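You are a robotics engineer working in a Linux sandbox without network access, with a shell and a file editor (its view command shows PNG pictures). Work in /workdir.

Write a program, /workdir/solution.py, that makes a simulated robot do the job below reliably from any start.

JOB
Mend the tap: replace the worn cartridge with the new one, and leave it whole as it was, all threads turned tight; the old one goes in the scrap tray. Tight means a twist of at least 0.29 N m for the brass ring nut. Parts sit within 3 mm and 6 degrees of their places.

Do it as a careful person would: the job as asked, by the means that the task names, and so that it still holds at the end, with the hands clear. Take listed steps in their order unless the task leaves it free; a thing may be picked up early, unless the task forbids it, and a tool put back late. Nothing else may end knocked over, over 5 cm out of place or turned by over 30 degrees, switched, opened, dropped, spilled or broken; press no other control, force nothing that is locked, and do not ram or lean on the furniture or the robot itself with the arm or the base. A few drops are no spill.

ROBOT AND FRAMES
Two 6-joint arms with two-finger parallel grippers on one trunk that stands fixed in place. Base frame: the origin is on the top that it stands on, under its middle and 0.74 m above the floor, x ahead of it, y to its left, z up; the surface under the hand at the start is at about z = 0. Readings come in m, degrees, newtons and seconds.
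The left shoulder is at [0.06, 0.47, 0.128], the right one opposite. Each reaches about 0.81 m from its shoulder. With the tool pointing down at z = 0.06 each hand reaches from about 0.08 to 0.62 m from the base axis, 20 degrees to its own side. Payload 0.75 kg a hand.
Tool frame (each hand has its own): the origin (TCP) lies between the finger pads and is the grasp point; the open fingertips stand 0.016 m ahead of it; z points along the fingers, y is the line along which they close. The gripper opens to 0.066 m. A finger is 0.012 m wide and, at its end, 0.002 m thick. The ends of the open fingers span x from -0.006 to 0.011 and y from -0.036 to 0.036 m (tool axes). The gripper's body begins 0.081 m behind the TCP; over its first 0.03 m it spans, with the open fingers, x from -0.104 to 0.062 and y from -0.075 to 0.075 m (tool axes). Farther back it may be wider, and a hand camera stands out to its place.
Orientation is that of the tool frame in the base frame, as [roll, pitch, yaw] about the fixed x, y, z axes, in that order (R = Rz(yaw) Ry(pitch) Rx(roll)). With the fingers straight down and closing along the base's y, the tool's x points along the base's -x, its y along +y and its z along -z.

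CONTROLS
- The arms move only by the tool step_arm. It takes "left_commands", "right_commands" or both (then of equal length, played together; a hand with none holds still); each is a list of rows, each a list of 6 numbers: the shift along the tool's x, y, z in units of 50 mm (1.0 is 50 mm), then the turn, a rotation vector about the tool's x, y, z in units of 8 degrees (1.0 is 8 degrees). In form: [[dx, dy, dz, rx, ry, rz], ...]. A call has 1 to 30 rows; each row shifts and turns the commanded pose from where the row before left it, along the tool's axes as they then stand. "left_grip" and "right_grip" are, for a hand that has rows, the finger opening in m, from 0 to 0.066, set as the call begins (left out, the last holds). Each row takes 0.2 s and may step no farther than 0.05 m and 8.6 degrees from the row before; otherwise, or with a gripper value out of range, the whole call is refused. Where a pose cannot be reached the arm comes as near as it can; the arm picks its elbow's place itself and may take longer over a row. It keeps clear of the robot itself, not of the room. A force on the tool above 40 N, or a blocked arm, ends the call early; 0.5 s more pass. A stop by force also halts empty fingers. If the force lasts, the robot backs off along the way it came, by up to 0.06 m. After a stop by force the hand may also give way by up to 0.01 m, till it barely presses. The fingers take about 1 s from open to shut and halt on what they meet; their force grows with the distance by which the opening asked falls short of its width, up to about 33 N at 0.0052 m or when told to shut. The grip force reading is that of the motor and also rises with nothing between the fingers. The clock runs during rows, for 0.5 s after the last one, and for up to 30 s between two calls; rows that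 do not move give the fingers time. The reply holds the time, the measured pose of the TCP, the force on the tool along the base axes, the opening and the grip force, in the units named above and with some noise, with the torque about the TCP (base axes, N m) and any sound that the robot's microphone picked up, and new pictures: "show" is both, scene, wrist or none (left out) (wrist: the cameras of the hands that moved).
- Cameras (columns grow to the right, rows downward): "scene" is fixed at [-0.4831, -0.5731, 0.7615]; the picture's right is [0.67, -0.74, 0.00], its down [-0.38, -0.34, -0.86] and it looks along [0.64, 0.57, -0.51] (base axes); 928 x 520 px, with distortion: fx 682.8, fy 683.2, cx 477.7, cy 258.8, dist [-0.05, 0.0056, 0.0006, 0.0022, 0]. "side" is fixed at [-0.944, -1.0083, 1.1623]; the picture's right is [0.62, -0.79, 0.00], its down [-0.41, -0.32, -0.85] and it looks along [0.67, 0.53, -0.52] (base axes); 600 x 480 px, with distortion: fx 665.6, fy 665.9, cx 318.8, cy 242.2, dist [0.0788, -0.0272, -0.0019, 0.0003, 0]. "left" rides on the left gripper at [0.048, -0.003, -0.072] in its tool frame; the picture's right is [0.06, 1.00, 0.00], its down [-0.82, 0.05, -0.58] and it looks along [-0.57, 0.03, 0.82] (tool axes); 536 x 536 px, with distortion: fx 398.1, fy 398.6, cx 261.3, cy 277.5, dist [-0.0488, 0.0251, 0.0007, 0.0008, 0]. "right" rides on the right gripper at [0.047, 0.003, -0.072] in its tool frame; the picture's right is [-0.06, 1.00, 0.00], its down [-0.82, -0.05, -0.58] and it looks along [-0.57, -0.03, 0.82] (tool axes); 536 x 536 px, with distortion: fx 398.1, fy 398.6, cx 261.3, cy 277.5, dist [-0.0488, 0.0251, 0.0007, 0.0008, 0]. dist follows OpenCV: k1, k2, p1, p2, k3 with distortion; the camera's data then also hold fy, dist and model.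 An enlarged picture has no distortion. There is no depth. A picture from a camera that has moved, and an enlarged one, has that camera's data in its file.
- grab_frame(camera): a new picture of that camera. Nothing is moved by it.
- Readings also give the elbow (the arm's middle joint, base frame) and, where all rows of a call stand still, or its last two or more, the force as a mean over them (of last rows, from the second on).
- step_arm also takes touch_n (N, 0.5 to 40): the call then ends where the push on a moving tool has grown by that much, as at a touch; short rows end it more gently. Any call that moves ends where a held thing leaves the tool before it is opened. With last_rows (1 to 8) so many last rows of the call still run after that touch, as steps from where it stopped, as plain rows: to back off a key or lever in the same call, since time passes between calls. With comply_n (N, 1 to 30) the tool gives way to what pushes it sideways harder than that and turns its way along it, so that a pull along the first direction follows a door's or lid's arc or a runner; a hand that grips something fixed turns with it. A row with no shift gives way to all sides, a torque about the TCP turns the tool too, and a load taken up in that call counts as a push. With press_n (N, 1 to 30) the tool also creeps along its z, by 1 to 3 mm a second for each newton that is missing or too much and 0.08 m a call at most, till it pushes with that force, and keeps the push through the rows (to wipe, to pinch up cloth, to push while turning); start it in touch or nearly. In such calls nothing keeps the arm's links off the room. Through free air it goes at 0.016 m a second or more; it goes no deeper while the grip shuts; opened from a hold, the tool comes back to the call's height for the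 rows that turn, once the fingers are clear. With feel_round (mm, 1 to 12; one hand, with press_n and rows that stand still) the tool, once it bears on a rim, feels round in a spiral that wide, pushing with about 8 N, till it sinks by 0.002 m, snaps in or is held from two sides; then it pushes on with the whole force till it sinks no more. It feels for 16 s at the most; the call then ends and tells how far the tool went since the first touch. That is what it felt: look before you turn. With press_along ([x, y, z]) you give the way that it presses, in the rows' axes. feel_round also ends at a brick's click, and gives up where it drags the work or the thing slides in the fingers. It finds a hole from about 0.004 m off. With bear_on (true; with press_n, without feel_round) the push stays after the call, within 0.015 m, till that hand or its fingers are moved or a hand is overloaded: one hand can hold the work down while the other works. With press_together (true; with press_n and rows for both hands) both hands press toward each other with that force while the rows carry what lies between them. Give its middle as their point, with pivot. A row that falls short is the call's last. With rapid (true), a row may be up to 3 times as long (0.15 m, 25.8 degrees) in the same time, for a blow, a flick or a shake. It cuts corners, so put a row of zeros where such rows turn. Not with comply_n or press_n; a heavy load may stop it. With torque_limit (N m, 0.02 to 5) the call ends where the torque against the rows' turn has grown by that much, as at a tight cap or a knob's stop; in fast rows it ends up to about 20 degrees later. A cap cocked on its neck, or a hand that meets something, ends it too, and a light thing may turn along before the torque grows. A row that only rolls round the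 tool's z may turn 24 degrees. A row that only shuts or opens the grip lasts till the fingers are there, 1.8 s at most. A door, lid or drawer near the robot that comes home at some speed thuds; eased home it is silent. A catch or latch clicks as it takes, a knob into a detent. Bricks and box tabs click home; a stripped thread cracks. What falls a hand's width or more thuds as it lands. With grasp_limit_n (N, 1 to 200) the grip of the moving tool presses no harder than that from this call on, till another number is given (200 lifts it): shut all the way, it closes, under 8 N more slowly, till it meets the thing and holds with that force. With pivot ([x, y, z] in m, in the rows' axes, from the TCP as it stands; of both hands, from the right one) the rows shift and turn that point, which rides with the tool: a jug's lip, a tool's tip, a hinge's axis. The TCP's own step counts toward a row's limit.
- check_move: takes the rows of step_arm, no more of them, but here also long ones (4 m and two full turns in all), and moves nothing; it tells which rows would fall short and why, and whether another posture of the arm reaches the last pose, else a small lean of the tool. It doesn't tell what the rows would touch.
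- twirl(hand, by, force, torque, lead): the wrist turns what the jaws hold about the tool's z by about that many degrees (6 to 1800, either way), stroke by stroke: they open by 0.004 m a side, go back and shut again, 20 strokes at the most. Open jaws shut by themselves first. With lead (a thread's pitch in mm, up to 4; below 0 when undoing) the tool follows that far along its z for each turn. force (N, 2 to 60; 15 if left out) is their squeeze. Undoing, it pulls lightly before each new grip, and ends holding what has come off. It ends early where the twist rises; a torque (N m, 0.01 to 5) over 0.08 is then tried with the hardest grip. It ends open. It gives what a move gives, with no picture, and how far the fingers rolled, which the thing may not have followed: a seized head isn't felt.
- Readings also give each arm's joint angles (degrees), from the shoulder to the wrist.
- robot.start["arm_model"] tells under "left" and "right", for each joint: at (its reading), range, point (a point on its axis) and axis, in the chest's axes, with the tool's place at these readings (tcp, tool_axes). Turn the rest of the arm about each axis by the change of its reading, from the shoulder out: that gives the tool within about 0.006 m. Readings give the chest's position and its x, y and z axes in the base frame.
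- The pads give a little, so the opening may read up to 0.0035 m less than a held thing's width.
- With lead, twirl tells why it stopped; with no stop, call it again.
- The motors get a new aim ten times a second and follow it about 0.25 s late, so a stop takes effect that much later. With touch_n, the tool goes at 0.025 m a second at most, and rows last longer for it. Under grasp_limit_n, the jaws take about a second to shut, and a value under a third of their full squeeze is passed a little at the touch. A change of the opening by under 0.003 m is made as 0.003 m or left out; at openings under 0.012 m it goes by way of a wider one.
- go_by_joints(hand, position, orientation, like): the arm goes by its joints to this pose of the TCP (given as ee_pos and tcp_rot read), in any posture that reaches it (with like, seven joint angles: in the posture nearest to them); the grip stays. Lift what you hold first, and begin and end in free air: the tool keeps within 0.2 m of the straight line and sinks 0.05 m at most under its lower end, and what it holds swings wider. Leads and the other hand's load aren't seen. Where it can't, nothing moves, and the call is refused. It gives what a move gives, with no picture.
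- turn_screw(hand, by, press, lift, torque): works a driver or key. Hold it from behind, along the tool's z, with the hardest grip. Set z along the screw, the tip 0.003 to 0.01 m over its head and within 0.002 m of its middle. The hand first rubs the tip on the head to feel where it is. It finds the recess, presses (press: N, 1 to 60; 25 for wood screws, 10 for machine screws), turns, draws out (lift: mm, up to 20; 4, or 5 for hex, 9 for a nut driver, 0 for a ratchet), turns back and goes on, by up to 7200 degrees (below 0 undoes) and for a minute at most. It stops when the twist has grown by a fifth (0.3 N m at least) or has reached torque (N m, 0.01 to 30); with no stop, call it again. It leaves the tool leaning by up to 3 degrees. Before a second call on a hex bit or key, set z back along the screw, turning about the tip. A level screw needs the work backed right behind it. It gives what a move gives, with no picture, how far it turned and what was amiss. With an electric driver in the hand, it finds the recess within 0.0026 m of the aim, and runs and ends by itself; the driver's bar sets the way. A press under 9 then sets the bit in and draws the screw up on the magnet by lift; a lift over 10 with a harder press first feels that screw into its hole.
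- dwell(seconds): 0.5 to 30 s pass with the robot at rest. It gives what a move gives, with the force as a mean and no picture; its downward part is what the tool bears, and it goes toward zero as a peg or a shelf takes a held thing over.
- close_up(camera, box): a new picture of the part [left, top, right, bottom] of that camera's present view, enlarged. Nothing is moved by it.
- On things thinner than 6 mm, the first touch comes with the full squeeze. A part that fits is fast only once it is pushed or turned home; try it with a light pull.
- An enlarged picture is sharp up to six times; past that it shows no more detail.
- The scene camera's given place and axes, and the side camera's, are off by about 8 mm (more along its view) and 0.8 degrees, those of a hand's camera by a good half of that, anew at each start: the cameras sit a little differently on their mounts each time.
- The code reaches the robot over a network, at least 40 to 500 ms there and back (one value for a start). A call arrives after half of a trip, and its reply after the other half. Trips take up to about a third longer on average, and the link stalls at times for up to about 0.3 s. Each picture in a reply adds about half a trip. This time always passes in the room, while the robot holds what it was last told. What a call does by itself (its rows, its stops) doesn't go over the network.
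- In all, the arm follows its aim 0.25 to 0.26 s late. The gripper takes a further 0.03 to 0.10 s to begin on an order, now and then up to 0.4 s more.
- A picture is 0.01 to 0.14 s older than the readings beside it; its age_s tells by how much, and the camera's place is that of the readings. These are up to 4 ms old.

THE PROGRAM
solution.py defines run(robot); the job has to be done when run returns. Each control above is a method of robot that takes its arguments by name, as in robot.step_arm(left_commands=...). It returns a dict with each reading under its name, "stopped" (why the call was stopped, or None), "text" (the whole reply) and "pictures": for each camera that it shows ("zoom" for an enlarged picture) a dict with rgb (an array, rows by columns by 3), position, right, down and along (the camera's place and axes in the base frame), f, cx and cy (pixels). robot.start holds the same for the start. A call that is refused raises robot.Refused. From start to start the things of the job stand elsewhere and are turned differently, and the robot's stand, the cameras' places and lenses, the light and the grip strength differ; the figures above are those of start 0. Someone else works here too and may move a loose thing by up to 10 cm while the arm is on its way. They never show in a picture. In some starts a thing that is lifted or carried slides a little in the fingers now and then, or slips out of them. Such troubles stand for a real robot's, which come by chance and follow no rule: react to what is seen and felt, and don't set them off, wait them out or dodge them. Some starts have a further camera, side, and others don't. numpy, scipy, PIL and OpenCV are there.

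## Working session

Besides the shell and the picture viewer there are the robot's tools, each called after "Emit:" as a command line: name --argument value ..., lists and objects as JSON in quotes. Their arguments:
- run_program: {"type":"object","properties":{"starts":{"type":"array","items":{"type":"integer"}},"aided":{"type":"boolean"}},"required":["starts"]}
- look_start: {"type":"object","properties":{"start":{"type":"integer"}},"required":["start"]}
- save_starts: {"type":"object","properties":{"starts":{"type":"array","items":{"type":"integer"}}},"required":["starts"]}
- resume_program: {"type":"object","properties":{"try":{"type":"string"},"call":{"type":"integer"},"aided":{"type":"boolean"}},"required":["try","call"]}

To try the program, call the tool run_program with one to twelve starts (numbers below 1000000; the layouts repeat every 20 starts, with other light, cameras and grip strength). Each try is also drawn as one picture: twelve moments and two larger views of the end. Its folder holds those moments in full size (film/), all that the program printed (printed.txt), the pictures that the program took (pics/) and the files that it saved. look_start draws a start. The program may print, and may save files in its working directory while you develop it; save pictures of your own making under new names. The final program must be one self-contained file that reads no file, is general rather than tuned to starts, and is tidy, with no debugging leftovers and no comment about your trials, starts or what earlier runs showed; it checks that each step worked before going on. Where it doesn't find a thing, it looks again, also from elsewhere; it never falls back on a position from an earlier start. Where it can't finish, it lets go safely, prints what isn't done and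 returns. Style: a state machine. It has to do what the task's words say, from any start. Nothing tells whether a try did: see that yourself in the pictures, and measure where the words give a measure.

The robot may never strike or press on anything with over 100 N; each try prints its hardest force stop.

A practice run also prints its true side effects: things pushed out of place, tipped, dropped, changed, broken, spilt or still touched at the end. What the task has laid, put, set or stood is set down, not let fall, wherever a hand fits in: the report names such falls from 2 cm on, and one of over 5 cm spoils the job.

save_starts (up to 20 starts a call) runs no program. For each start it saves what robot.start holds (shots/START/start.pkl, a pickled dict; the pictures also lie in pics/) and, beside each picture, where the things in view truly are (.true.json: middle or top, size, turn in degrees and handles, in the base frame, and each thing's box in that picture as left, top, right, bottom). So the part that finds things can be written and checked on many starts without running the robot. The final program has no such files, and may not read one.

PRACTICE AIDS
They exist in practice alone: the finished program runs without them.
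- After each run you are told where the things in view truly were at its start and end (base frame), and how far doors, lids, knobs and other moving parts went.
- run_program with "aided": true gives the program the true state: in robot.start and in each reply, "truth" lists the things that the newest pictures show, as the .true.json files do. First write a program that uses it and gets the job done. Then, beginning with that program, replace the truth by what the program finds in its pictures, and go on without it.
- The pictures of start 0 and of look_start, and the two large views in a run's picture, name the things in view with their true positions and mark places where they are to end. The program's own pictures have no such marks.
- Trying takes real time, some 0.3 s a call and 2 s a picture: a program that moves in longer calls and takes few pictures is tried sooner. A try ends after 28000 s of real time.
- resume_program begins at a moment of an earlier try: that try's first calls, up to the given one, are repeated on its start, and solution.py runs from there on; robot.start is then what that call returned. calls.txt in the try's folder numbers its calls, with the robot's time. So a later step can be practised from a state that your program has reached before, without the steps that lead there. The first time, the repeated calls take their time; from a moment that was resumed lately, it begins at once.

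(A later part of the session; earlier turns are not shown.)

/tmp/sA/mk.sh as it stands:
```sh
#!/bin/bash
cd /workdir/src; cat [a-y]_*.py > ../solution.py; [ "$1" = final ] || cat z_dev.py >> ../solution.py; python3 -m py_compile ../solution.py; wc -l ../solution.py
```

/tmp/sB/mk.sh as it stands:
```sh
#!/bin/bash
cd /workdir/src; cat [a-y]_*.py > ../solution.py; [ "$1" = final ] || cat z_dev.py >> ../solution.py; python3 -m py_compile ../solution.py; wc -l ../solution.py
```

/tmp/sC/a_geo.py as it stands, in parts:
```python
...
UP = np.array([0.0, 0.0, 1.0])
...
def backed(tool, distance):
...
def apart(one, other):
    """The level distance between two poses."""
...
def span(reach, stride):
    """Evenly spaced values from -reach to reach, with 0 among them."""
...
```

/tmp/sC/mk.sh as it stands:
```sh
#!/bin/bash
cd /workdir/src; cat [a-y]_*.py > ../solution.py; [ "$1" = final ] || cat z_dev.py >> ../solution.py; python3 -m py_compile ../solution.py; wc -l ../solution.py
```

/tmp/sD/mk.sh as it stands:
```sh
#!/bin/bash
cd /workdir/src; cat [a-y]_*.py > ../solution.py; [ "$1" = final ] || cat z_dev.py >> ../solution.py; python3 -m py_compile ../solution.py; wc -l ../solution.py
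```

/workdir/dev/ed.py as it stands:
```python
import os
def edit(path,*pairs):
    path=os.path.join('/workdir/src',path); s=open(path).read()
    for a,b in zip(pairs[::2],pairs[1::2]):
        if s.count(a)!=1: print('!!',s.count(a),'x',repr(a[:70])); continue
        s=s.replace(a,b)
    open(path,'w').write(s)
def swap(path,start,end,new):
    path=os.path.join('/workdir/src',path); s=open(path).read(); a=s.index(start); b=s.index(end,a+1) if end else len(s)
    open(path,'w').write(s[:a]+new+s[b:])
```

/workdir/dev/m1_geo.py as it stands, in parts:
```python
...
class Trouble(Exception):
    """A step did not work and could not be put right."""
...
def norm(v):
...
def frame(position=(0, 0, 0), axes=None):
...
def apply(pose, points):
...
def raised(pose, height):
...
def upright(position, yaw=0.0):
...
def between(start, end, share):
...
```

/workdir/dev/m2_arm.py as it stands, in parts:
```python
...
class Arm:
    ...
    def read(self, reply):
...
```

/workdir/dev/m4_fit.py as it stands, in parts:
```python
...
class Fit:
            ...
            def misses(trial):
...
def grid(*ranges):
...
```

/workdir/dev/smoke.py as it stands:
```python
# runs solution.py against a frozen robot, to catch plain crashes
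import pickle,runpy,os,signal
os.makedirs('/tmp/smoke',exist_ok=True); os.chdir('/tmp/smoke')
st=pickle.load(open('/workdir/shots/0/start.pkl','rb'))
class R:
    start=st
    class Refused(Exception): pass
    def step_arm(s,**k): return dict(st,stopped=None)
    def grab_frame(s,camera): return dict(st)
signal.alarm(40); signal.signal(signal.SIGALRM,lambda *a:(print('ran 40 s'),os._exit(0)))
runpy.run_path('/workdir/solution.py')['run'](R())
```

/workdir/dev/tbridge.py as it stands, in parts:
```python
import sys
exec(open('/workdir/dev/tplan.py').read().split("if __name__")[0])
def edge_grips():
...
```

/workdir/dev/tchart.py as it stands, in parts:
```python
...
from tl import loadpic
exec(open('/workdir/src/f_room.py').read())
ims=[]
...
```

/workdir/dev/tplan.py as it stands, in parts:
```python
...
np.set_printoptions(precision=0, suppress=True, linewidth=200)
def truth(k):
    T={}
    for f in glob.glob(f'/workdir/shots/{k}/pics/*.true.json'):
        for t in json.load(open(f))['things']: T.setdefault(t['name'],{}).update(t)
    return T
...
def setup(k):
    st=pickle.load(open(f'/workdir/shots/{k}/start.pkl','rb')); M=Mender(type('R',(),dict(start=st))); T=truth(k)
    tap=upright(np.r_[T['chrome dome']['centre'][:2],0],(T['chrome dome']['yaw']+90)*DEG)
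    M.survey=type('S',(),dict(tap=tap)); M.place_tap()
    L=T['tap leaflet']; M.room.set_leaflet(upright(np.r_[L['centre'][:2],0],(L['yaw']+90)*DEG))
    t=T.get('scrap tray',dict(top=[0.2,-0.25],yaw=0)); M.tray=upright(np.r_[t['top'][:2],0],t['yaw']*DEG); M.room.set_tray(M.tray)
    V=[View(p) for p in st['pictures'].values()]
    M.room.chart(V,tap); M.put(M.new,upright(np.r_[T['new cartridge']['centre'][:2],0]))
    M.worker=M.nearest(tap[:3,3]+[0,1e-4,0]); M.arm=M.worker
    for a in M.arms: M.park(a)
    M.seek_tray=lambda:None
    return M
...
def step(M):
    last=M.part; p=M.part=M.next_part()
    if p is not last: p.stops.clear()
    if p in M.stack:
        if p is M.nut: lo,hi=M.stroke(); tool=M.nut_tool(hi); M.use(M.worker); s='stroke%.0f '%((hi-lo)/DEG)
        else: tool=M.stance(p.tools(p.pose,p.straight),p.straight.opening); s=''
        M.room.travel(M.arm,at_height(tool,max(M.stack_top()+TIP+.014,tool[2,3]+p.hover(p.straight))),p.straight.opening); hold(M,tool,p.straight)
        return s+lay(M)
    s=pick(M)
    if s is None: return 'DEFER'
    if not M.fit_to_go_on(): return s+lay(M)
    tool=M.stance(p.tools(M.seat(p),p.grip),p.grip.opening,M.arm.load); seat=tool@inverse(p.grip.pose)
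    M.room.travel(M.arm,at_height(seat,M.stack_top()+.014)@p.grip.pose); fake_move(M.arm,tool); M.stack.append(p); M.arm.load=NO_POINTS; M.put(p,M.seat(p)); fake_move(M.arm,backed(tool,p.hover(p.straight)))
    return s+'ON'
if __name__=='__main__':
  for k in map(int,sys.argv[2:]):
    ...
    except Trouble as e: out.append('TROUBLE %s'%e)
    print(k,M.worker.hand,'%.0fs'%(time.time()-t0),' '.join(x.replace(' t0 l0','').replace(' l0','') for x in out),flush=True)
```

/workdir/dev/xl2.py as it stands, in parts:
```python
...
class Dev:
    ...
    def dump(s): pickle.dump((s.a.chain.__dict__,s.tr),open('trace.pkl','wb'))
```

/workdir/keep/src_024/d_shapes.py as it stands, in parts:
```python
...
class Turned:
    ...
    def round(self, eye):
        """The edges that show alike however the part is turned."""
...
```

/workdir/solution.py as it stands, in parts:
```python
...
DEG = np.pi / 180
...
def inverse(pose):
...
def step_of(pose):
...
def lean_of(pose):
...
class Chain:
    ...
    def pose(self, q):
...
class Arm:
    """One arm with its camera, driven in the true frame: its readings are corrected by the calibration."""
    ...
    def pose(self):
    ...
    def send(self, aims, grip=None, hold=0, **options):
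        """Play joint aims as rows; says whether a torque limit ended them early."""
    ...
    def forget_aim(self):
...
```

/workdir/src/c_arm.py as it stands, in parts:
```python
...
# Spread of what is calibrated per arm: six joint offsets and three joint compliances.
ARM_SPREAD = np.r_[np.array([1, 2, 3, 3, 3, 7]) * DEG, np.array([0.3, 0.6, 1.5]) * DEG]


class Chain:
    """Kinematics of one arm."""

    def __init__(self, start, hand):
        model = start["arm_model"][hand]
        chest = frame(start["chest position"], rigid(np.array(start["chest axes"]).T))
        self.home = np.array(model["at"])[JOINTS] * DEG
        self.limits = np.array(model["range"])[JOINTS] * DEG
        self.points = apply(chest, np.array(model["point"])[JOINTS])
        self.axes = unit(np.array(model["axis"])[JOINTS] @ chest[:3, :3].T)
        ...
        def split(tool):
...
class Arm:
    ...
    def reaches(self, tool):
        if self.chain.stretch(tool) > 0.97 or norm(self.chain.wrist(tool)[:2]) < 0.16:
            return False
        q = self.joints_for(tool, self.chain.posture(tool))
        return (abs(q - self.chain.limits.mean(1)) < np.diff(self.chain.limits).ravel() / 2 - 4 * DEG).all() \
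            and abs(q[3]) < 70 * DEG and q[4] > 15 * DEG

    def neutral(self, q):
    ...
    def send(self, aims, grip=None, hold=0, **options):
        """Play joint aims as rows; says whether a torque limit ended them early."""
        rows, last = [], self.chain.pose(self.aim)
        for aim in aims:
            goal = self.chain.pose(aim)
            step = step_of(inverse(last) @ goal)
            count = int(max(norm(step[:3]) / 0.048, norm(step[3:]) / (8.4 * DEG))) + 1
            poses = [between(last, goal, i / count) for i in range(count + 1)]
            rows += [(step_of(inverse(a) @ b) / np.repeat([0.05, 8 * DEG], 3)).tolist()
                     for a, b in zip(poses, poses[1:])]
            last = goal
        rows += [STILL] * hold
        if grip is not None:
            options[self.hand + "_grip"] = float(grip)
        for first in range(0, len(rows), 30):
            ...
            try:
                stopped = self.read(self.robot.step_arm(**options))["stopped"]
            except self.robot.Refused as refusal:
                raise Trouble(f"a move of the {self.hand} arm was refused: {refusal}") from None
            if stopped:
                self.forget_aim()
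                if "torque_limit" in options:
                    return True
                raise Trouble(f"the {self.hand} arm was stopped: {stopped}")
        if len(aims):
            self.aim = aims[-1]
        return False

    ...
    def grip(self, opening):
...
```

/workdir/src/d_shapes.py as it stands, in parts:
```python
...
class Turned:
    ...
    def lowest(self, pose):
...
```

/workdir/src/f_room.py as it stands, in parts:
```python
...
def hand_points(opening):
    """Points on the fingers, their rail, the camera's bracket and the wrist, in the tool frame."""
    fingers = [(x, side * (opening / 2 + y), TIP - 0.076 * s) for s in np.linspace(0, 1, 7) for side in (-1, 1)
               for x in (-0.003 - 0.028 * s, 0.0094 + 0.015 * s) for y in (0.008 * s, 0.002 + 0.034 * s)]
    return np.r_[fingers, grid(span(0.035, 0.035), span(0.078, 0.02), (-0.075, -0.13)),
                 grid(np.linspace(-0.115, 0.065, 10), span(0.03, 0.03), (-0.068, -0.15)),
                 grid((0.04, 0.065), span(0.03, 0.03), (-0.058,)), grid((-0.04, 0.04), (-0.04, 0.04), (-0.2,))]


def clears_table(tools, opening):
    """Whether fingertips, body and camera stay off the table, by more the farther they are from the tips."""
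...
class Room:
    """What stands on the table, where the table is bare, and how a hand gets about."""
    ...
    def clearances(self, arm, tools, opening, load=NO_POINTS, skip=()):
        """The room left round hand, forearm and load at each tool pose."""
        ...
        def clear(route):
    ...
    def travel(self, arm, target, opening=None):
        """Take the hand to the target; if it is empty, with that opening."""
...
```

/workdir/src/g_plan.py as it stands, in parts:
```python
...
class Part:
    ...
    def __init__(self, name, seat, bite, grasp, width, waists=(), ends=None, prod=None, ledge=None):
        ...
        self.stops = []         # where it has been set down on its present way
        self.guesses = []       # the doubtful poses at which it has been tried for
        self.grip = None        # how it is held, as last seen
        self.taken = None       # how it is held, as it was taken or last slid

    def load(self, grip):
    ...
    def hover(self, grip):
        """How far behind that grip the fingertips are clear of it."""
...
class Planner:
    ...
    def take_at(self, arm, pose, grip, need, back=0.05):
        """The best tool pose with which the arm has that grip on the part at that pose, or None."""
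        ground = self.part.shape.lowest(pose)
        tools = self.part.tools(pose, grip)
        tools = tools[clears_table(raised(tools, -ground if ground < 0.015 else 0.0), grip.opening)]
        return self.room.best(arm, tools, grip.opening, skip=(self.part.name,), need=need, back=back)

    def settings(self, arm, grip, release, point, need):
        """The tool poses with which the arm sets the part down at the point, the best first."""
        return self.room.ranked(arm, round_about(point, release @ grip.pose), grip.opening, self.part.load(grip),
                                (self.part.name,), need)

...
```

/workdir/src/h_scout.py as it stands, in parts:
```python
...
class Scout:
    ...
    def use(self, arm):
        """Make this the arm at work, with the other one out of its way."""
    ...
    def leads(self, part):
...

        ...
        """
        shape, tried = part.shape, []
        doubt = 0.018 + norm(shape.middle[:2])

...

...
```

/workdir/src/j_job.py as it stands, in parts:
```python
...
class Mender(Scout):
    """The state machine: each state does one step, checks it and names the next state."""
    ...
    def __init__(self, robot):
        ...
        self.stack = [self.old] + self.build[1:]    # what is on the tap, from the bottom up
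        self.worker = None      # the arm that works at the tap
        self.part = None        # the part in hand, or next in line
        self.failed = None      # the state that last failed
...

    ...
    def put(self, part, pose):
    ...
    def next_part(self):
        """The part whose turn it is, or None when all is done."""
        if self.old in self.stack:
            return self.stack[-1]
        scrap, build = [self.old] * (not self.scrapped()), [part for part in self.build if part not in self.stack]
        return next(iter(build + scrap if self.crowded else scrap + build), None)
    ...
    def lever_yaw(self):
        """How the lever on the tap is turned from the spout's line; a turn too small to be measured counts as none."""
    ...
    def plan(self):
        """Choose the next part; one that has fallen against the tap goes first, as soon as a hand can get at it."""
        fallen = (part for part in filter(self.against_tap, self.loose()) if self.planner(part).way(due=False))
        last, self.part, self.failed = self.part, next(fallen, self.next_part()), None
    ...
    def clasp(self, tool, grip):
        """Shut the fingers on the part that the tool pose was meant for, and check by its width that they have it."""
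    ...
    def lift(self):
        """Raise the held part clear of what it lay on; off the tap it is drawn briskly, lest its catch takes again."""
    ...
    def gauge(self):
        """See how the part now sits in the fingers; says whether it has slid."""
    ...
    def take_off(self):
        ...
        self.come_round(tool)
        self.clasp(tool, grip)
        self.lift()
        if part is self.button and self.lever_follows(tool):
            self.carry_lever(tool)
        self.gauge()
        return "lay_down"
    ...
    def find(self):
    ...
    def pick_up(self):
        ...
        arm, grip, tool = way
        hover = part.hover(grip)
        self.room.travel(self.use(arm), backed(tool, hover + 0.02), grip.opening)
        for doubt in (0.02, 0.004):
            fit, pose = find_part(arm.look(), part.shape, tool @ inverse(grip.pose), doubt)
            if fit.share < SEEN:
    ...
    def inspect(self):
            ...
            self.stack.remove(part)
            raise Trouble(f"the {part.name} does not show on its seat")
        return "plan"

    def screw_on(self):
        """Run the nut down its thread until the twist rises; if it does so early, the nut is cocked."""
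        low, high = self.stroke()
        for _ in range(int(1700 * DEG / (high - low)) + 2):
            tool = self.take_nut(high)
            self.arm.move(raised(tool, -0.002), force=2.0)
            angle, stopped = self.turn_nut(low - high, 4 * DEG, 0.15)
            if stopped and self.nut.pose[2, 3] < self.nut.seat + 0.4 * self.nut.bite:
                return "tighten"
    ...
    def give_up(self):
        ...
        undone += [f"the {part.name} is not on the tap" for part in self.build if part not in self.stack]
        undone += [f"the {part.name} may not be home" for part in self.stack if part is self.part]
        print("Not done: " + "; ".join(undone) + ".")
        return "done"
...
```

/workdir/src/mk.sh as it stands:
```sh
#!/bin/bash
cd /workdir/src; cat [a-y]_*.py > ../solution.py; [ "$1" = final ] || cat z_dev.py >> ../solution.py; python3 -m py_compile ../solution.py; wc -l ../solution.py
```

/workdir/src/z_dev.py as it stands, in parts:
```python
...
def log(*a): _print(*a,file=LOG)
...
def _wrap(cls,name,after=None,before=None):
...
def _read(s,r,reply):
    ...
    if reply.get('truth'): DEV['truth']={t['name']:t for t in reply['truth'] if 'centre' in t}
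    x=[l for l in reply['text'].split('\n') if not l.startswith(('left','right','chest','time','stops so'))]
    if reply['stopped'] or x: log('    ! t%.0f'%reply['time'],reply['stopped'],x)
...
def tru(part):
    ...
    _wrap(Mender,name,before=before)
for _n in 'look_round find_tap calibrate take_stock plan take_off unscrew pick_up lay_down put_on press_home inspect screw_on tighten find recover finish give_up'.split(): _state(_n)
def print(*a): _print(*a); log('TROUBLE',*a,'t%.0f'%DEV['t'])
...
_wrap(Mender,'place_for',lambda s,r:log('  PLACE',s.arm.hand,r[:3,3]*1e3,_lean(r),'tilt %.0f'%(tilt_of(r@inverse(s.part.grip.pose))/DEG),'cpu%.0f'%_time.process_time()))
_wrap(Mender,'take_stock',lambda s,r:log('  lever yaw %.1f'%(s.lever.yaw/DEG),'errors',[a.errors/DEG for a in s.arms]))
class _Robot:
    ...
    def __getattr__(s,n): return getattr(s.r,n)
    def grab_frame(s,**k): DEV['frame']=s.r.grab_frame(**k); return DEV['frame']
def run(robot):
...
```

Emit:
run_program --starts '[316]' --aided true

```text
start 316: the program ran to its end; ended at 15 s after 4 calls; force stops 0; side effects: none; picture: runs/045_start316/film.png
truly, at the start (base frame, m): new cartridge middle [0.088, 0.007, 0.038], turned 142.0 degrees; chrome dome middle [0.07, 0.15, 0.12], turned -90.0 degrees; tap lever middle [0.033, 0.15, 0.157], turned -90.0 degrees; red index button middle [0.07, 0.15, 0.168], turned -90.0 degrees; scrap tray top [0.12, -0.144, 0.004], turned -83.0 degrees; tap leaflet middle [0.311, 0.277, 0.133], turned -80.0 degrees
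truly, at the end (base frame, m): new cartridge middle [0.088, 0.007, 0.038], turned 142.0 degrees; chrome dome middle [0.07, 0.15, 0.12], turned -90.0 degrees; tap lever middle [0.033, 0.15, 0.157], turned -90.0 degrees; red index button middle [0.07, 0.15, 0.168], turned -90.0 degrees; scrap tray top [0.12, -0.144, 0.004], turned -83.0 degrees; tap leaflet middle [0.311, 0.277, 0.133], turned -80.0 degrees
   None ["right joints allow a turn about the tool's z of: [170.0, -170.0]"]
[-1.000e-01 -3.490e+01  1.478e+02  0.000e+00  5.520e+01 -2.000e-01] aim [  0. -35. 148.   0.  55.   0.]
   None ["right joints allow a turn about the tool's z of: [30.0, -30.0]"]
[  0.3 -35.  154.6  -0.   55.    0.3] aim [  0. -35. 155.   0.  55.   0.]
   None ["right joints allow a turn about the tool's z of: [170.0, -170.0]"]
[ -0.3 -34.9 148.4   0.2  55.   -0.6] aim [  0. -35. 148.   0.  55.   0.]
   None ["right joints allow a turn about the tool's z of: [170.0, -170.0]"]
[ 1.000e-01 -1.890e+01  9.000e+01 -0.000e+00  1.097e+02 -2.000e-01] aim [ 2.000e-01 -1.880e+01  8.970e+01 -1.000e-01  1.097e+02  1.000e-01]
```

```bash
cd /workdir; cat src/[a-y]_*.py > solution.py; cat >> solution.py <<'E'

def run(robot):
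    import pickle
    arm=Arm(robot,"right"); c=arm.chain; rng=np.random.default_rng(0); data=[]
    while len(data)<700:
        q=np.array([rng.uniform(-100,100),rng.uniform(-55,10),rng.uniform(125,165),rng.uniform(-70,70)*rng.integers(2),rng.uniform(15,110),rng.uniform(-165,165)])*DEG
        T=c.pose(q)
        if not 0.016<T[2,3]<0.2 or lean_of(T)>60*DEG or T[2,2]>0: continue
        rows=[]; last=arm.reading
        for s in np.linspace(0,1,7)[1:]:
            g=c.pose(arm.q+s*(q-arm.q)); rows.append((step_of(inverse(last)@g)/np.repeat([0.05,8*DEG],3)).tolist()); last=g
        try: r=robot.check_move(right_commands=rows)
        except robot.Refused: continue
        data.append((q,r['text']))
    pickle.dump(data,open('map.pkl','wb'))
    old=robot.step_arm
    class R:
        Refused=robot.Refused
        def step_arm(s,**k):
            r=old(**k); print('  ',r['stopped'],[l for l in r['text'].splitlines() if not l.startswith(('left_','right_','time','chest','stops so'))]); return r
    arm.robot=R()
    home=arm.q.copy()
    def go(q,n=12):
        a=arm.aim.copy(); arm.send([a+(q-a)*i/n for i in range(1,n+1)],hold=2); print(np.round(arm.q/DEG,1).tolist(),'aim',np.round(arm.aim/DEG,1).tolist())
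    q=np.array([0,-22,148,0,61,0])*DEG; go(q,20)
    go(q+np.array([0,0,8,0,0,0])*DEG,4)
    go(q,4)
    arm.forget_aim(); go(home,20)
E
```

```text
(no output)
```

Emit:
run_program --starts '[316]' --aided true

```text
start 316: the program ran to its end; ended at 283 s after 704 calls; force stops 0; side effects: none; picture: runs/046_start316/film.png
truly, at the start (base frame, m): new cartridge middle [0.088, 0.007, 0.038], turned 142.0 degrees; chrome dome middle [0.07, 0.15, 0.12], turned -90.0 degrees; tap lever middle [0.033, 0.15, 0.157], turned -90.0 degrees; red index button middle [0.07, 0.15, 0.168], turned -90.0 degrees; scrap tray top [0.12, -0.144, 0.004], turned -83.0 degrees; tap leaflet middle [0.311, 0.277, 0.133], turned -80.0 degrees
truly, at the end (base frame, m): new cartridge middle [0.088, 0.007, 0.038], turned 142.0 degrees; chrome dome middle [0.07, 0.15, 0.12], turned -90.0 degrees; tap lever middle [0.033, 0.15, 0.157], turned -90.0 degrees; red index button middle [0.07, 0.15, 0.168], turned -90.0 degrees; scrap tray top [0.12, -0.144, 0.004], turned -83.0 degrees; tap leaflet middle [0.311, 0.277, 0.133], turned -80.0 degrees
   None ["right joints allow a turn about the tool's z of: [170.0, -170.0]"]
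[0.3, -21.8, 147.9, -0.0, 61.0, 0.6] aim [0.0, -22.0, 148.0, 0.0, 61.0, 0.0]
   None ["right hand out of reach, approached as far as the arm can: row 4 (row 4: the arm would meet the robot's body; short by 0.014 m and 2.0 degrees)", "right joints allow a turn about the tool's z of: [0.0, 0.0]"]
[0.1, -21.9, 153.2, -0.1, 60.9, 0.2] aim [0.0, -22.0, 156.0, 0.0, 61.0, 0.0]
   None ["right joints allow a turn about the tool's z of: [170.0, -170.0]"]
[-0.4, -21.9, 146.2, -0.0, 60.9, -0.4] aim [0.0, -22.0, 148.0, 0.0, 61.0, 0.0]
   None ["right joints allow a turn about the tool's z of: [170.0, -170.0]"]
[0.2, -18.9, 90.0, 0.0, 109.8, 0.3] aim [0.2, -18.8, 89.7, -0.1, 109.7, 0.1]
```

```bash
cd /workdir; src/mk.sh >/dev/null; cat > /tmp/t.py <<'E'
import sys
exec(open('/workdir/dev/tplan.py').read().split("if __name__")[0])
np.set_printoptions(precision=0,suppress=True)
st=pickle.load(open('/workdir/shots/16/start.pkl','rb')); arms=[Arm(type('R',(),dict(start=st)),h) for h in('left','right')]; room=Room(arms); arm=arms[1]
D=pickle.load(open('/workdir/runs/046_start316/map.pkl','rb')); rows=[]
for q,t in D:
    T=arm.chain.pose(q); bad='row 6:' in t or 'row 6 ' in t or '6 (' in t
    rows.append((bad,room.clearances(arm,[T],0.045)[0],arm.reaches(T) and clears_table(T,0.045),q/DEG,t))
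print(len(rows),sum(r[0] for r in rows),'model ok',sum(r[1]>0.001 and r[2] for r in rows))
for b,g,ok,q,t in sorted(rows,key=lambda r:r[3][2]):
    if b and g>0.001 and ok: print('%.0f'%(g*1e3),q,t[t.find('short by'):][:34])
for lim in (146,148,150,152,170): print(lim,'kept',sum(r[1]>0.001 and r[2] and r[3][2]<lim and not r[0] for r in rows),'bad kept',sum(r[1]>0.001 and r[2] and r[3][2]<lim and r[0] for r in rows))
E
python3 /tmp/t.py | cut -c1-110 | tail -45
```

```text
700 203 model ok 315
19 [  54.   -8.  141.    0.   81. -112.] short by 0.03 m and 15.0 degrees; 
23 [  31.   -7.  141.    0.   75. -110.] short by 0.017 m and 7.0 degrees; 
7 [-36.  -2. 142.   0.  77.  26.] short by 0.024 m and 5.0 degrees; 
8 [ -13.  -18.  143.   -0.   81. -161.] short by 0.017 m and 8.0 degrees; 
6 [ 93.  -3. 144.   0.  72.  51.] short by 0.022 m and 3.0 degrees; 
1 [ 69. -30. 145.   9.  92. -30.] short by 0.004 m and 1.0 degrees; 
2 [ -9.  -5. 146.   0.  79.   5.] short by 0.044 m and 5.0 degrees; 
10 [ 32. -24. 146.  -7.  72. -27.] short by 0.012 m and 3.0 degrees; 
2 [ -68.   -8.  147.   -0.   72. -112.] short by 0.052 m and 10.0 degrees;
7 [-58. -23. 147.  -0.  71.  47.] short by 0.005 m and 1.0 degrees; 
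2 [-100.  -14.  149.   -0.   62.  128.] short by 0.023 m and 12.0 degrees;
4 [-24. -17. 151.  10.  64.  33.] short by 0.031 m and 7.0 degrees; 
9 [ -41.  -17.  151.    0.   55. -135.] short by 0.023 m and 6.0 degrees; 
146 kept 257 bad kept 7
148 kept 273 bad kept 10
150 kept 286 bad kept 11
152 kept 293 bad kept 13
170 kept 302 bad kept 13
```

```bash
cd /workdir; cat > /tmp/t.py <<'E'
import sys
exec(open('/workdir/dev/tplan.py').read().split("if __name__")[0])
np.set_printoptions(precision=0,suppress=True)
st=pickle.load(open('/workdir/shots/16/start.pkl','rb')); arms=[Arm(type('R',(),dict(start=st)),h) for h in('left','right')]; room=Room(arms); arm=arms[1]
D=pickle.load(open('/workdir/runs/046_start316/map.pkl','rb')); rows=[]
D+=[(np.array(q)*DEG,'row 6: run') for q in ([-99.7,-18.2,154.5,3.4,56,6],[-113+3,-7.5,153.6,42.6,56.8,40],[50,-8.6,153.3,63.5,35.3,109])]
for q,t in D:
    T=arm.chain.pose(q); bad='row 6:' in t or 'row 6 ' in t or '6 (' in t
    if not(room.clearances(arm,[T],0.045)[0]>0.001 and arm.reaches(T) and clears_table(T,0.045)) and 'run' not in t: continue
    P=apply(T,hand_points(0.045))-arm.chain.shoulder*[1,1,0]; r=np.hypot(P[:,0],P[:,1])
    f=lambda z:np.hypot(r,np.maximum(P[:,2]-z,0)).min()
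    rows.append((bad,norm((T[:3,3]-arm.chain.shoulder)[:2]),r[:56].min(),r[56:].min(),r.min(),q[2]/DEG,T[2,3],q/DEG))
A=np.array([r[:7] for r in rows],float); bad=A[:,0]>0
for r in rows:
    if r[0]: print(np.array(r[1:5])*1e3,'z%.0f'%(r[6]*1e3),r[7])
for i,n in ((1,'tcp'),(2,'fingers'),(3,'body'),(4,'all')):
    lim=A[bad,i].max(); print(n,'%.3f'%lim,'good lost',(A[~bad,i]<=lim).sum(),'of',(~bad).sum())
E
python3 /tmp/t.py | cut -c1-110 | tail -45
```

```text
[121.  92.  96.  92.] z30 [ 93.  -3. 144.   0.  72.  51.]
[111.  83.  77.  77.] z37 [ -68.   -8.  147.   -0.   72. -112.]
[121. 106.  47.  47.] z81 [ -13.  -18.  143.   -0.   81. -161.]
[88. 75. 47. 47.] z114 [ 69. -30. 145.   9.  92. -30.]
[138. 105.  85.  85.] z75 [ 32. -24. 146.  -7.  72. -27.]
[135.  96.  81.  81.] z66 [-58. -23. 147.  -0.  71.  47.]
[140. 111. 103. 103.] z48 [  31.   -7.  141.    0.   75. -110.]
[94. 78. 82. 78.] z46 [ -9.  -5. 146.   0.  79.   5.]
[124.  96.  96.  96.] z64 [  54.   -8.  141.    0.   81. -112.]
[142.  97.  86.  86.] z30 [-100.  -14.  149.   -0.   62.  128.]
[132.  92.  79.  79.] z39 [-24. -17. 151.  10.  64.  33.]
[122.  99. 100.  99.] z42 [-36.  -2. 142.   0.  77.  26.]
[151. 100.  85.  85.] z26 [ -41.  -17.  151.    0.   55. -135.]
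[128. 112.  74.  74.] z20 [-100.  -18.  154.    3.   56.    6.]
[185. 117.  98.  98.] z25 [-110.   -7.  154.   43.   57.   40.]
[261. 207.  92.  92.] z26 [ 50.  -9. 153.  64.  35. 109.]
tcp 0.261 good lost 172 of 302
fingers 0.207 good lost 192 of 302
body 0.103 good lost 56 of 302
all 0.103 good lost 59 of 302
```

```bash
cd /workdir; PYTHONPATH=/workdir/dev python3 - <<'E'
from ed import *
edit('c_arm.py',
'''ARM_SPREAD = np.r_[np.array([1, 2, 3, 3, 3, 7]) * DEG, np.array([0.3, 0.6, 1.5]) * DEG]
''','''ARM_SPREAD = np.r_[np.array([1, 2, 3, 3, 3, 7]) * DEG, np.array([0.3, 0.6, 1.5]) * DEG]

# Points on the fingers' rail, the camera's bracket and the wrist, in the tool frame.
HAND_BODY = np.r_[grid(span(0.035, 0.035), span(0.078, 0.02), (-0.075, -0.13)),
                  grid(np.linspace(-0.115, 0.065, 10), span(0.03, 0.03), (-0.068, -0.15)),
                  grid((0.04, 0.065), span(0.03, 0.03), (-0.058,)), grid((-0.04, 0.04), (-0.04, 0.04), (-0.2,))]


def rows_through(poses):
    """The command rows that lead from pose to pose."""
    return [(step_of(inverse(a) @ b) / np.repeat([0.05, 8 * DEG], 3)).tolist() for a, b in zip(poses, poses[1:])]
''',
'''            and abs(q[3]) < 70 * DEG and q[4] > 15 * DEG
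''','''            and abs(q[3]) < 70 * DEG and q[4] > 15 * DEG and self.folds(q)

    def folds(self, q):
        """Whether the arm stays clear of itself; where the hand comes close to the base, the robot is asked."""
        body = apply(self.chain.pose(q), HAND_BODY) - self.chain.shoulder
        if q[2] < 135 * DEG or np.linalg.norm(body[:, :2], axis=1).min() > 0.115:
            return True
        poses = [self.chain.pose(each) for each in np.linspace(self.aim, q + np.eye(6)[2] * 1.5 * DEG, 7)]
        try:
            return "short" not in self.robot.check_move(**{self.hand + "_commands": rows_through(poses)})["text"]
        except self.robot.Refused:
            return False
''',
'''            poses = [between(last, goal, i / count) for i in range(count + 1)]
            rows += [(step_of(inverse(a) @ b) / np.repeat([0.05, 8 * DEG], 3)).tolist()
                     for a, b in zip(poses, poses[1:])]
''','''            rows += rows_through([between(last, goal, i / count) for i in range(count + 1)])
''',
'''        rows, last = [], self.chain.pose(self.aim)
''','''        rows, last, short = [], self.chain.pose(self.aim), False
''',
'''                stopped = self.read(self.robot.step_arm(**options))["stopped"]
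''','''                reply = self.read(self.robot.step_arm(**options))
''',
'''            if stopped:
                self.forget_aim()
                if "torque_limit" in options:
                    return True
                raise Trouble(f"the {self.hand} arm was stopped: {stopped}")
        if len(aims):
''','''            if reply["stopped"]:
                self.forget_aim()
                if "torque_limit" in options:
                    return True
                raise Trouble(f"the {self.hand} arm was stopped: {reply['stopped']}")
            short = short or "out of reach" in reply["text"]
        if short:
            self.forget_aim()
        elif len(aims):
''')
edit('f_room.py',
'''    """Points on the fingers, their rail, the camera's bracket and the wrist, in the tool frame."""
''','''    """Points on the fingers and the hand's body, in the tool frame."""
''',
'''    return np.r_[fingers, grid(span(0.035, 0.035), span(0.078, 0.02), (-0.075, -0.13)),
                 grid(np.linspace(-0.115, 0.065, 10), span(0.03, 0.03), (-0.068, -0.15)),
                 grid((0.04, 0.065), span(0.03, 0.03), (-0.058,)), grid((-0.04, 0.04), (-0.04, 0.04), (-0.2,))]
''','''    return np.r_[fingers, HAND_BODY]
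''')
edit('g_plan.py',
'''        self.guesses = []       # the doubtful poses at which it has been tried for
''','''        self.guesses = []       # the doubtful poses at which it has been tried for
        self.misses = []        # the tool poses with which it has been tried for in vain
''',
'''        """The best tool pose with which the arm has that grip on the part at that pose, or None."""
        ground = self.part.shape.lowest(pose)
        tools = self.part.tools(pose, grip)
        tools = tools[clears_table(raised(tools, -ground if ground < 0.015 else 0.0), grip.opening)]
''','''        """The best tool pose with which the arm has that grip on the part at that pose, or None.

        One that has failed before counts only as a last resort, when next to no room is asked for.
        """
        ground = self.part.shape.lowest(pose)
        tools = self.part.tools(pose, grip)
        tools = tools[clears_table(raised(tools, -ground if ground < 0.015 else 0.0), grip.opening)]
        for miss in self.part.misses if need > 0.002 else ():
            tools = [tool for tool in tools if apart(tool, miss) > 0.02 or norm(step_of(inverse(miss) @ tool)) > 0.3]
''')
edit('j_job.py',
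'''        self.worker = None      # the arm that works at the tap
''','''        self.faulty = self.old  # the part down to which the tap has to be stripped
        self.worker = None      # the arm that works at the tap
''',
'''        if self.old in self.stack:
            return self.stack[-1]
''','''        if self.faulty in self.stack:
            return self.stack[-1]
        self.faulty = None
''',
'''        hover = part.hover(grip)
        self.room.travel(self.use(arm), backed(tool, hover + 0.02), grip.opening)
''','''        hover = part.hover(grip)
        part.misses.append(tool)
        self.room.travel(self.use(arm), backed(tool, hover + 0.02), grip.opening)
''',
'''        self.clasp(tool, grip)
        self.lift()
        self.gauge()
        return "put_on"''','''        self.clasp(tool, grip)
        part.misses.clear()
        self.lift()
        self.gauge()
        return "put_on"''',
'''            raise Trouble(f"the {part.name} does not show on its seat")
        return "plan"
''','''            raise Trouble(f"the {part.name} does not show on its seat")
        return "review" if part is self.button else "plan"

    def review(self):
        """See that the lever of the whole tap still stands as it did; if not, it has to come off again."""
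        lever, yaw = self.lever, self.lever_yaw()
        if abs(yaw - lever.yaw) > 4.5 * DEG:
            self.put(lever, self.tap @ upright(UP * lever.seat, yaw))
            self.faulty = lever
        return "plan"
''',
'''        undone += [f"the {part.name} may not be home" for part in self.stack if part is self.part]
''','''        undone += [f"the {part.name} may not be home" for part in self.stack if part in (self.part, self.faulty)]
''')
edit('z_dev.py',"inspect screw_on","inspect review screw_on",
"if not l.startswith(('left','right','chest','time','stops so'))]","if not l.startswith(('left','right','chest','time','stops so')) or 'out of reach' in l]",
"    def grab_frame(s,**k)","    def check_move(s,**k): r=s.r.check_move(**k); log('    CHECK',r['text'][:90]); return r\n    def grab_frame(s,**k)",
"_wrap(Mender,'take_stock'","_wrap(Mender,'lever_yaw',lambda s,r:log('  LEVER YAW %.1f'%(r/DEG),tru(s.lever)))\n_wrap(Mender,'take_stock'")
E
sed -n '/def give_up/,/return "done"/p' src/j_job.py | tail -8; sed -n '/def next_part/,/def planner/p' src/j_job.py
```

```text
            with suppress(Trouble):
                self.park(arm)
        undone = ["the worn cartridge is still in the tap"] * (self.old in self.stack)
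        undone += ["the worn cartridge is not in the scrap tray"] * (not self.scrapped())
        undone += [f"the {part.name} is not on the tap" for part in self.build if part not in self.stack]
        undone += [f"the {part.name} may not be home" for part in self.stack if part in (self.part, self.faulty)]
        print("Not done: " + "; ".join(undone) + ".")
        return "done"
    def next_part(self):
        """The part whose turn it is, or None when all is done."""
        if self.faulty in self.stack:
            return self.stack[-1]
        self.faulty = None
        scrap, build = [self.old] * (not self.scrapped()), [part for part in self.build if part not in self.stack]
        return next(iter(build + scrap if self.crowded else scrap + build), None)

    def planner(self, part):
```

```bash
cd /workdir; PYTHONPATH=/workdir/dev python3 - <<'E'
from ed import *
edit('j_job.py',
'''            return self.stack[-1]
        self.faulty = None
''','''            return self.stack[-1]
''',
'''        fallen = (part for''','''        self.faulty = self.faulty if self.faulty in self.stack else None
        fallen = (part for''',
'''for part in self.stack if part in (self.part, self.faulty)]
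''','''for part in self.stack if part is self.part]
        undone += ["the lever does not stand as it did"] * (self.faulty is self.lever)
''')
s=open('/workdir/dev/tplan.py').read()
s=s.replace("M=Mender(type('R',(),dict(start=st)))","M=Mender(type('R',(),dict(start=st,Refused=KeyError,check_move=lambda **k:(CHECKS.append(1),dict(text='every row is in reach'))[1])))")
s=s.replace("def truth(k):","CHECKS=[]\ndef truth(k):",1).replace("    last=M.part; p=M.part=M.next_part()","    M.faulty=M.faulty if M.faulty in M.stack else None\n    last=M.part; p=M.part=M.next_part()").replace("print(k,M.worker.hand,","print(k,M.worker.hand,'checks',len(CHECKS),")
open('/workdir/dev/tplan.py','w').write(s)
s=open('/workdir/dev/smoke.py').read().replace("    def grab_frame","    def check_move(s,**k): return dict(text='every row is in reach')\n    def grab_frame"); open('/workdir/dev/smoke.py','w').write(s)
E
python3 dev/tplan.py nominal $(seq 0 19) | awk '{print $1,$2,$3,$4,$5,NF,$NF}' | paste -sd'|'; src/mk.sh; python3 dev/smoke.py; awk 'length>120' src/[a-y]_*.py; grep -v "^      step\|^    spin\|fit#\|    share\|^    travel\|^    settle\|^    grip\|^    push\|held#\|part#" runs/043_start336/log.txt | uniq -w 10 | sed -n '/== take_off/,$p' | cut -c1-130 | grep -A9 TROUBLE | head -70
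```

```text
0 left checks 6 3s 29 butt:<lON|1 left checks 6 3s 29 butt:<lON|2 left checks 6 4s 32 butt:<lON|3 left checks 6 10s 36 butt:<lON|4 left checks 6 5s 35 butt:<lON|5 left checks 6 3s 28 butt:<lON|6 left checks 6 3s 29 butt:<lON|7 left checks 6 3s 28 butt:<lON|8 left checks 6 3s 29 butt:<lON|9 left checks 6 3s 28 butt:<lON|10 left checks 12 6s 32 butt:<lON|11 left checks 12 3s 28 butt:<lON|12 left checks 18 3s 29 butt:<lON|13 left checks 18 6s 34 butt:<lON|14 left checks 18 3s 30 butt:<lON|15 left checks 18 5s 35 butt:<lON|16 left checks 24 3s 29 butt:<lON|17 left checks 24 4s 28 butt:<lON|18 left checks 30 3s 29 butt:<lON|19 left checks 30 3s 29 butt:<lON
2516 ../solution.py
TROUBLE lay_down: the left arm was stopped: stopped in row 19 (left hand): the held thing left the tool; the commanded pose is now
== recover button t179 cpu24
== find button t186 cpu24
    strays#34 [array([125.2, 293.8])]
  MADE OUT [35, 36] 84 0.60 [124.1 295.   15.2] tilt 180 cpu 2 [([0.123, 0.296, 0.008], 0)]
== take_off lever t199 cpu26
    ! t216 None ['heard: pop']
== lay_down lever t221 cpu27
  PLACE left [-117.1  272.2   25.1] lean 0 (x-0.01 y+0.00) tilt 0 cpu27
== take_off dome t246 cpu27
--
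TROUBLE lay_down: the right arm was stopped: stopped in row 2 (right hand): the held thing left the tool; the commanded pose is no
== recover worn cartridge t602 cpu34
== find worn cartridge t609 cpu34
    strays#56 [array([182.3,  97.4]), array([ -96.8, 1410.8])]
  MADE OUT [57, 58, 59] 46 0.30 [166.6  83.6   2. ] tilt 90 cpu 1 [([0.175, 0.068, 0.038], 0)]
    strays#67 [array([-91.7, 172.7]), array([194.6, 118.9]), array([-312.8,  730.1])]
  MADE OUT [73, 74, 75] 46 0.30 [ 405.4 -637.    11. ] tilt 90 cpu 1 [([0.175, 0.068, 0.038], 0)]
    strays#108 [array([784.2, 393.4])]
  MADE OUT [115, 116, 117] 46 0.18 [ 328.  -636.4    0.5] tilt 90 cpu 1 [([0.175, 0.068, 0.038], 0)]
    strays#118 [array([-114.7,   55.9]), array([196.7,  99.6])]
--
TROUBLE The ring nut is tight at 0.48 N m. t1410
== pick_up white ring t1410 cpu79
  WAY left grip 0 lean 0 (x-0.00 y-0.00) from tilt 0 cpu79
== put_on white ring t1430 cpu80
== inspect white ring t1466 cpu80
== pick_up dome t1466 cpu80
  WAY left grip 0 lean 0 (x-0.00 y-0.00) from tilt 0 cpu80
== put_on dome t1489 cpu81
    ! t1534 None ['heard: snap']
== inspect dome t1542 cpu81
--
TROUBLE pick_up: the left hand does not get to its place t1613
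== recover button t1613 cpu85
== find button t1618 cpu85
  MADE OUT [156, 157] 84 0.90 [124.  294.    9.3] tilt 0 cpu 2 [([0.123, 0.296, 0.008], 0)]
== pick_up button t1630 cpu87
  WAY left grip 0 lean 0 (x-0.00 y+0.00) from tilt 0 cpu87
== put_on button t1654 cpu88
    ! t1659 stopped in row 19 (left hand): the held thing left the tool; the commanded pose is now the measured one ['stopped in r
    FORGET [-18.6 -16.   45.2  -0.1 -30.   -3.1] [ 89.   -7.5 102.2  -2.   85.2  -2.6]
TROUBLE put_on: the left arm was stopped: stopped in row 19 (left hand): the held thing left the tool; the commanded pose is now t
== recover button t1659 cpu88
== find button t1666 cpu88
    strays#161 [array([ -90.2, -273.1]), array([-212.9, -515.8]), array([-220.9, -560.6])]
  MADE OUT [175, 176, 177] 118 0.92 [ 77.7 161.  173.3] tilt 8 cpu 5 [([0.077, 0.164, 0.174], 0)]
== pick_up button t1754 cpu95
  WAY left grip 6 lean 5 (x+0.01 y-0.08) from tilt 8 cpu96
== put_on button t1782 cpu97
    ! t1796 None ['heard: snap']
== inspect button t1804 cpu97
--
TROUBLE The tap is mended and the worn cartridge is in the scrap tray. t1810
```

```bash
cd /workdir; sed -i 's/doubt = 0.018 + norm(shape.middle\[:2\])/doubt = max(0.018, 0.45 * shape.height) + norm(shape.middle[:2])/' src/h_scout.py; grep -n "doubt = max" src/h_scout.py; src/mk.sh; python3 dev/smoke.py
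```

```text
154:        doubt = max(0.018, 0.45 * shape.height) + norm(shape.middle[:2])
2516 ../solution.py
```

Emit:
run_program --starts '[316,336,65,66,227,90,63]' --aided true

```text
start 316: the program ran to its end; ended at 1404 s after 752 calls; force stops 0; side effects: none; picture: runs/047_start316/film.png
truly, at the start (base frame, m): new cartridge middle [0.088, 0.007, 0.038], turned 142.0 degrees; chrome dome middle [0.07, 0.15, 0.12], turned -90.0 degrees; tap lever middle [0.033, 0.15, 0.157], turned -90.0 degrees; red index button middle [0.07, 0.15, 0.168], turned -90.0 degrees; scrap tray top [0.12, -0.144, 0.004], turned -83.0 degrees; tap leaflet middle [0.311, 0.277, 0.133], turned -80.0 degrees
truly, at the end (base frame, m): new cartridge middle [0.07, 0.15, 0.12], turned 52.0 degrees; chrome dome middle [0.07, 0.15, 0.12], turned 59.0 degrees; tap lever middle [0.033, 0.15, 0.157], turned -90.0 degrees; red index button middle [0.07, 0.15, 0.168], turned -97.0 degrees; worn cartridge middle [0.119, -0.147, 0.042], turned -105.0 degrees; scrap tray top [0.12, -0.144, 0.004], turned -83.0 degrees; tap leaflet middle [0.311, 0.277, 0.133], turned -80.0 degrees
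The ring nut is tight at 0.50 N m.
The tap is mended and the worn cartridge is in the scrap tray.

start 336: the program ran to its end; ended at 1702 s after 980 calls; force stops 0; side effects: none; picture: runs/047_start336/film.png
truly, at the start (base frame, m): new cartridge middle [0.088, 0.007, 0.038], turned 142.0 degrees; chrome dome middle [0.07, 0.15, 0.12], turned -90.0 degrees; tap lever middle [0.033, 0.15, 0.157], turned -90.0 degrees; red index button middle [0.07, 0.15, 0.168], turned -90.0 degrees; tap leaflet middle [0.311, 0.277, 0.133], turned -80.0 degrees
truly, at the end (base frame, m): new cartridge middle [0.07, 0.15, 0.12], turned 53.0 degrees; white limit ring middle [0.07, 0.15, 0.128], turned -90.0 degrees; brass ring nut middle [0.07, 0.15, 0.113], turned -97.0 degrees; chrome dome middle [0.07, 0.15, 0.12], turned 175.0 degrees; tap lever middle [0.033, 0.15, 0.157], turned -90.0 degrees; red index button middle [0.07, 0.15, 0.168], turned -92.0 degrees; worn cartridge middle [0.122, -0.147, 0.042], turned 62.0 degrees; tap leaflet middle [0.311, 0.277, 0.133], turned -80.0 degrees
unscrew: the left arm was stopped: stopped in row 7 (left hand): the held thing left the tool; the commanded pose is now the measured one
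lay_down: the left arm was stopped: stopped in row 4 (left hand): the held thing left the tool; the commanded pose is now the measured one
lay_down: the right arm was stopped: stopped in row 9 (right hand): the held thing left the tool; the commanded pose is now the measured one
The ring nut is tight at 0.54 N m.
The tap is mended and the worn cartridge is in the scrap tray.

start 65: the program ran to its end; ended at 1768 s after 896 calls; force stops 0; side effects: none; picture: runs/047_start65/film.png
truly, at the start (base frame, m): new cartridge middle [0.134, 0.126, 0.038], turned -129.0 degrees; chrome dome middle [0.27, 0.15, 0.12], turned -90.0 degrees; tap lever middle [0.233, 0.15, 0.157], turned -90.0 degrees; red index button middle [0.27, 0.15, 0.168], turned -90.0 degrees; scrap tray top [0.342, -0.087, 0.004], turned -85.0 degrees; tap leaflet middle [0.467, 0.474, 0.133], turned -96.0 degrees
truly, at the end (base frame, m): new cartridge middle [0.27, 0.15, 0.12], turned -64.0 degrees; chrome dome middle [0.27, 0.15, 0.12], turned -94.0 degrees; tap lever middle [0.233, 0.15, 0.157], turned -90.0 degrees; red index button middle [0.27, 0.15, 0.168], turned -93.0 degrees; worn cartridge middle [0.34, -0.088, 0.042], turned -151.0 degrees; scrap tray top [0.342, -0.087, 0.004], turned -85.0 degrees; tap leaflet middle [0.467, 0.474, 0.133], turned -96.0 degrees
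take_off: the left arm was stopped: stopped in row 5 (left hand): the held thing left the tool; the commanded pose is now the measured one
pick_up: the left arm was stopped: stopped in row 5 (left hand): the held thing left the tool; the commanded pose is now the measured one
The ring nut is tight at 0.52 N m.
The tap is mended and the worn cartridge is in the scrap tray.

start 66: the program ran to its end; ended at 1175 s after 762 calls; force stops 0; side effects: none; picture: runs/047_start66/film.png
truly, at the start (base frame, m): new cartridge middle [0.239, -0.045, 0.038], turned -59.0 degrees; chrome dome middle [0.27, 0.15, 0.12], turned -90.0 degrees; tap lever middle [0.233, 0.15, 0.157], turned -90.0 degrees; red index button middle [0.27, 0.15, 0.168], turned -90.0 degrees; scrap tray top [0.198, -0.177, 0.004], turned -121.0 degrees; tap leaflet middle [0.479, 0.378, 0.133], turned -70.0 degrees; scrap tray middle [0.198, -0.177, 0.015], turned -121.0 degrees
truly, at the end (base frame, m): new cartridge middle [0.27, 0.15, 0.12], turned -41.0 degrees; chrome dome middle [0.27, 0.15, 0.12], turned 59.0 degrees; tap lever middle [0.233, 0.15, 0.157], turned -90.0 degrees; red index button middle [0.27, 0.15, 0.168], turned -93.0 degrees; worn cartridge middle [0.2, -0.18, 0.042], turned -133.0 degrees; scrap tray top [0.198, -0.176, 0.004], turned -121.0 degrees; tap leaflet middle [0.479, 0.378, 0.133], turned -70.0 degrees; scrap tray middle [0.198, -0.176, 0.015], turned -121.0 degrees
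The ring nut is tight at 0.55 N m.
The tap is mended and the worn cartridge is in the scrap tray.

start 227: the program ran to its end; ended at 1356 s after 796 calls; force stops 0; side effects: none; picture: runs/047_start227/film.png
truly, at the start (base frame, m): new cartridge middle [0.264, -0.049, 0.038], turned 7.0 degrees; chrome dome middle [0.27, 0.15, 0.12], turned -90.0 degrees; tap lever middle [0.233, 0.15, 0.157], turned -90.0 degrees; red index button middle [0.27, 0.15, 0.168], turned -90.0 degrees; scrap tray top [0.118, -0.162, 0.004], turned -105.0 degrees; scrap tray middle [0.118, -0.162, 0.015], turned -105.0 degrees; tap leaflet middle [0.55, 0.36, 0.133], turned -74.0 degrees
truly, at the end (base frame, m): new cartridge middle [0.27, 0.15, 0.12], turned 163.0 degrees; chrome dome middle [0.27, 0.15, 0.12], turned -92.0 degrees; tap lever middle [0.233, 0.15, 0.157], turned -90.0 degrees; red index button middle [0.27, 0.15, 0.168], turned -94.0 degrees; worn cartridge middle [0.116, -0.165, 0.042], turned -104.0 degrees; scrap tray top [0.118, -0.162, 0.004], turned -105.0 degrees; tap leaflet middle [0.55, 0.36, 0.133], turned -74.0 degrees
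The ring nut is tight at 0.50 N m.
The tap is mended and the worn cartridge is in the scrap tray.

start 90: the program ran to its end; ended at 1442 s after 831 calls; force stops 0; side effects: none; picture: runs/047_start90/film.png
truly, at the start (base frame, m): new cartridge middle [0.101, -0.023, 0.038], turned 1.0 degrees; chrome dome middle [0.07, 0.15, 0.12], turned -90.0 degrees; tap lever middle [0.033, 0.15, 0.157], turned -90.0 degrees; red index button middle [0.07, 0.15, 0.168], turned -90.0 degrees; scrap tray top [0.119, -0.186, 0.004], turned -54.0 degrees; tap leaflet middle [0.29, 0.335, 0.133], turned -101.0 degrees
truly, at the end (base frame, m): new cartridge middle [0.07, 0.15, 0.12], turned -51.0 degrees; chrome dome middle [0.07, 0.15, 0.12], turned -88.0 degrees; tap lever middle [0.033, 0.15, 0.157], turned -90.0 degrees; red index button middle [0.07, 0.15, 0.168], turned -105.0 degrees; worn cartridge middle [0.115, -0.19, 0.042], turned 31.0 degrees; scrap tray top [0.119, -0.186, 0.004], turned -54.0 degrees; tap leaflet middle [0.29, 0.335, 0.133], turned -101.0 degrees
The ring nut is tight at 0.48 N m.
The tap is mended and the worn cartridge is in the scrap tray.

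start 63: the program ran to its end; ended at 1542 s after 803 calls; force stops 0; side effects: none; picture: runs/047_start63/film.png
truly, at the start (base frame, m): new cartridge middle [0.271, -0.081, 0.038], turned 117.0 degrees; chrome dome middle [0.27, 0.05, 0.12], turned -90.0 degrees; tap lever middle [0.233, 0.05, 0.157], turned -90.0 degrees; red index button middle [0.27, 0.05, 0.168], turned -90.0 degrees; scrap tray top [0.141, -0.13, 0.004], turned -79.0 degrees; scrap tray middle [0.141, -0.13, 0.015], turned -79.0 degrees; tap leaflet middle [0.502, 0.395, 0.133], turned -89.0 degrees
truly, at the end (base frame, m): new cartridge middle [0.27, 0.05, 0.12], turned -88.0 degrees; chrome dome middle [0.27, 0.05, 0.12], turned -94.0 degrees; tap lever middle [0.233, 0.05, 0.157], turned -90.0 degrees; red index button middle [0.27, 0.05, 0.168], turned -93.0 degrees; worn cartridge middle [0.141, -0.13, 0.042], turned 29.0 degrees; scrap tray top [0.141, -0.13, 0.004], turned -79.0 degrees; tap leaflet middle [0.502, 0.395, 0.133], turned -89.0 degrees
The ring nut is tight at 0.51 N m.
The tap is mended and the worn cartridge is in the scrap tray.
```

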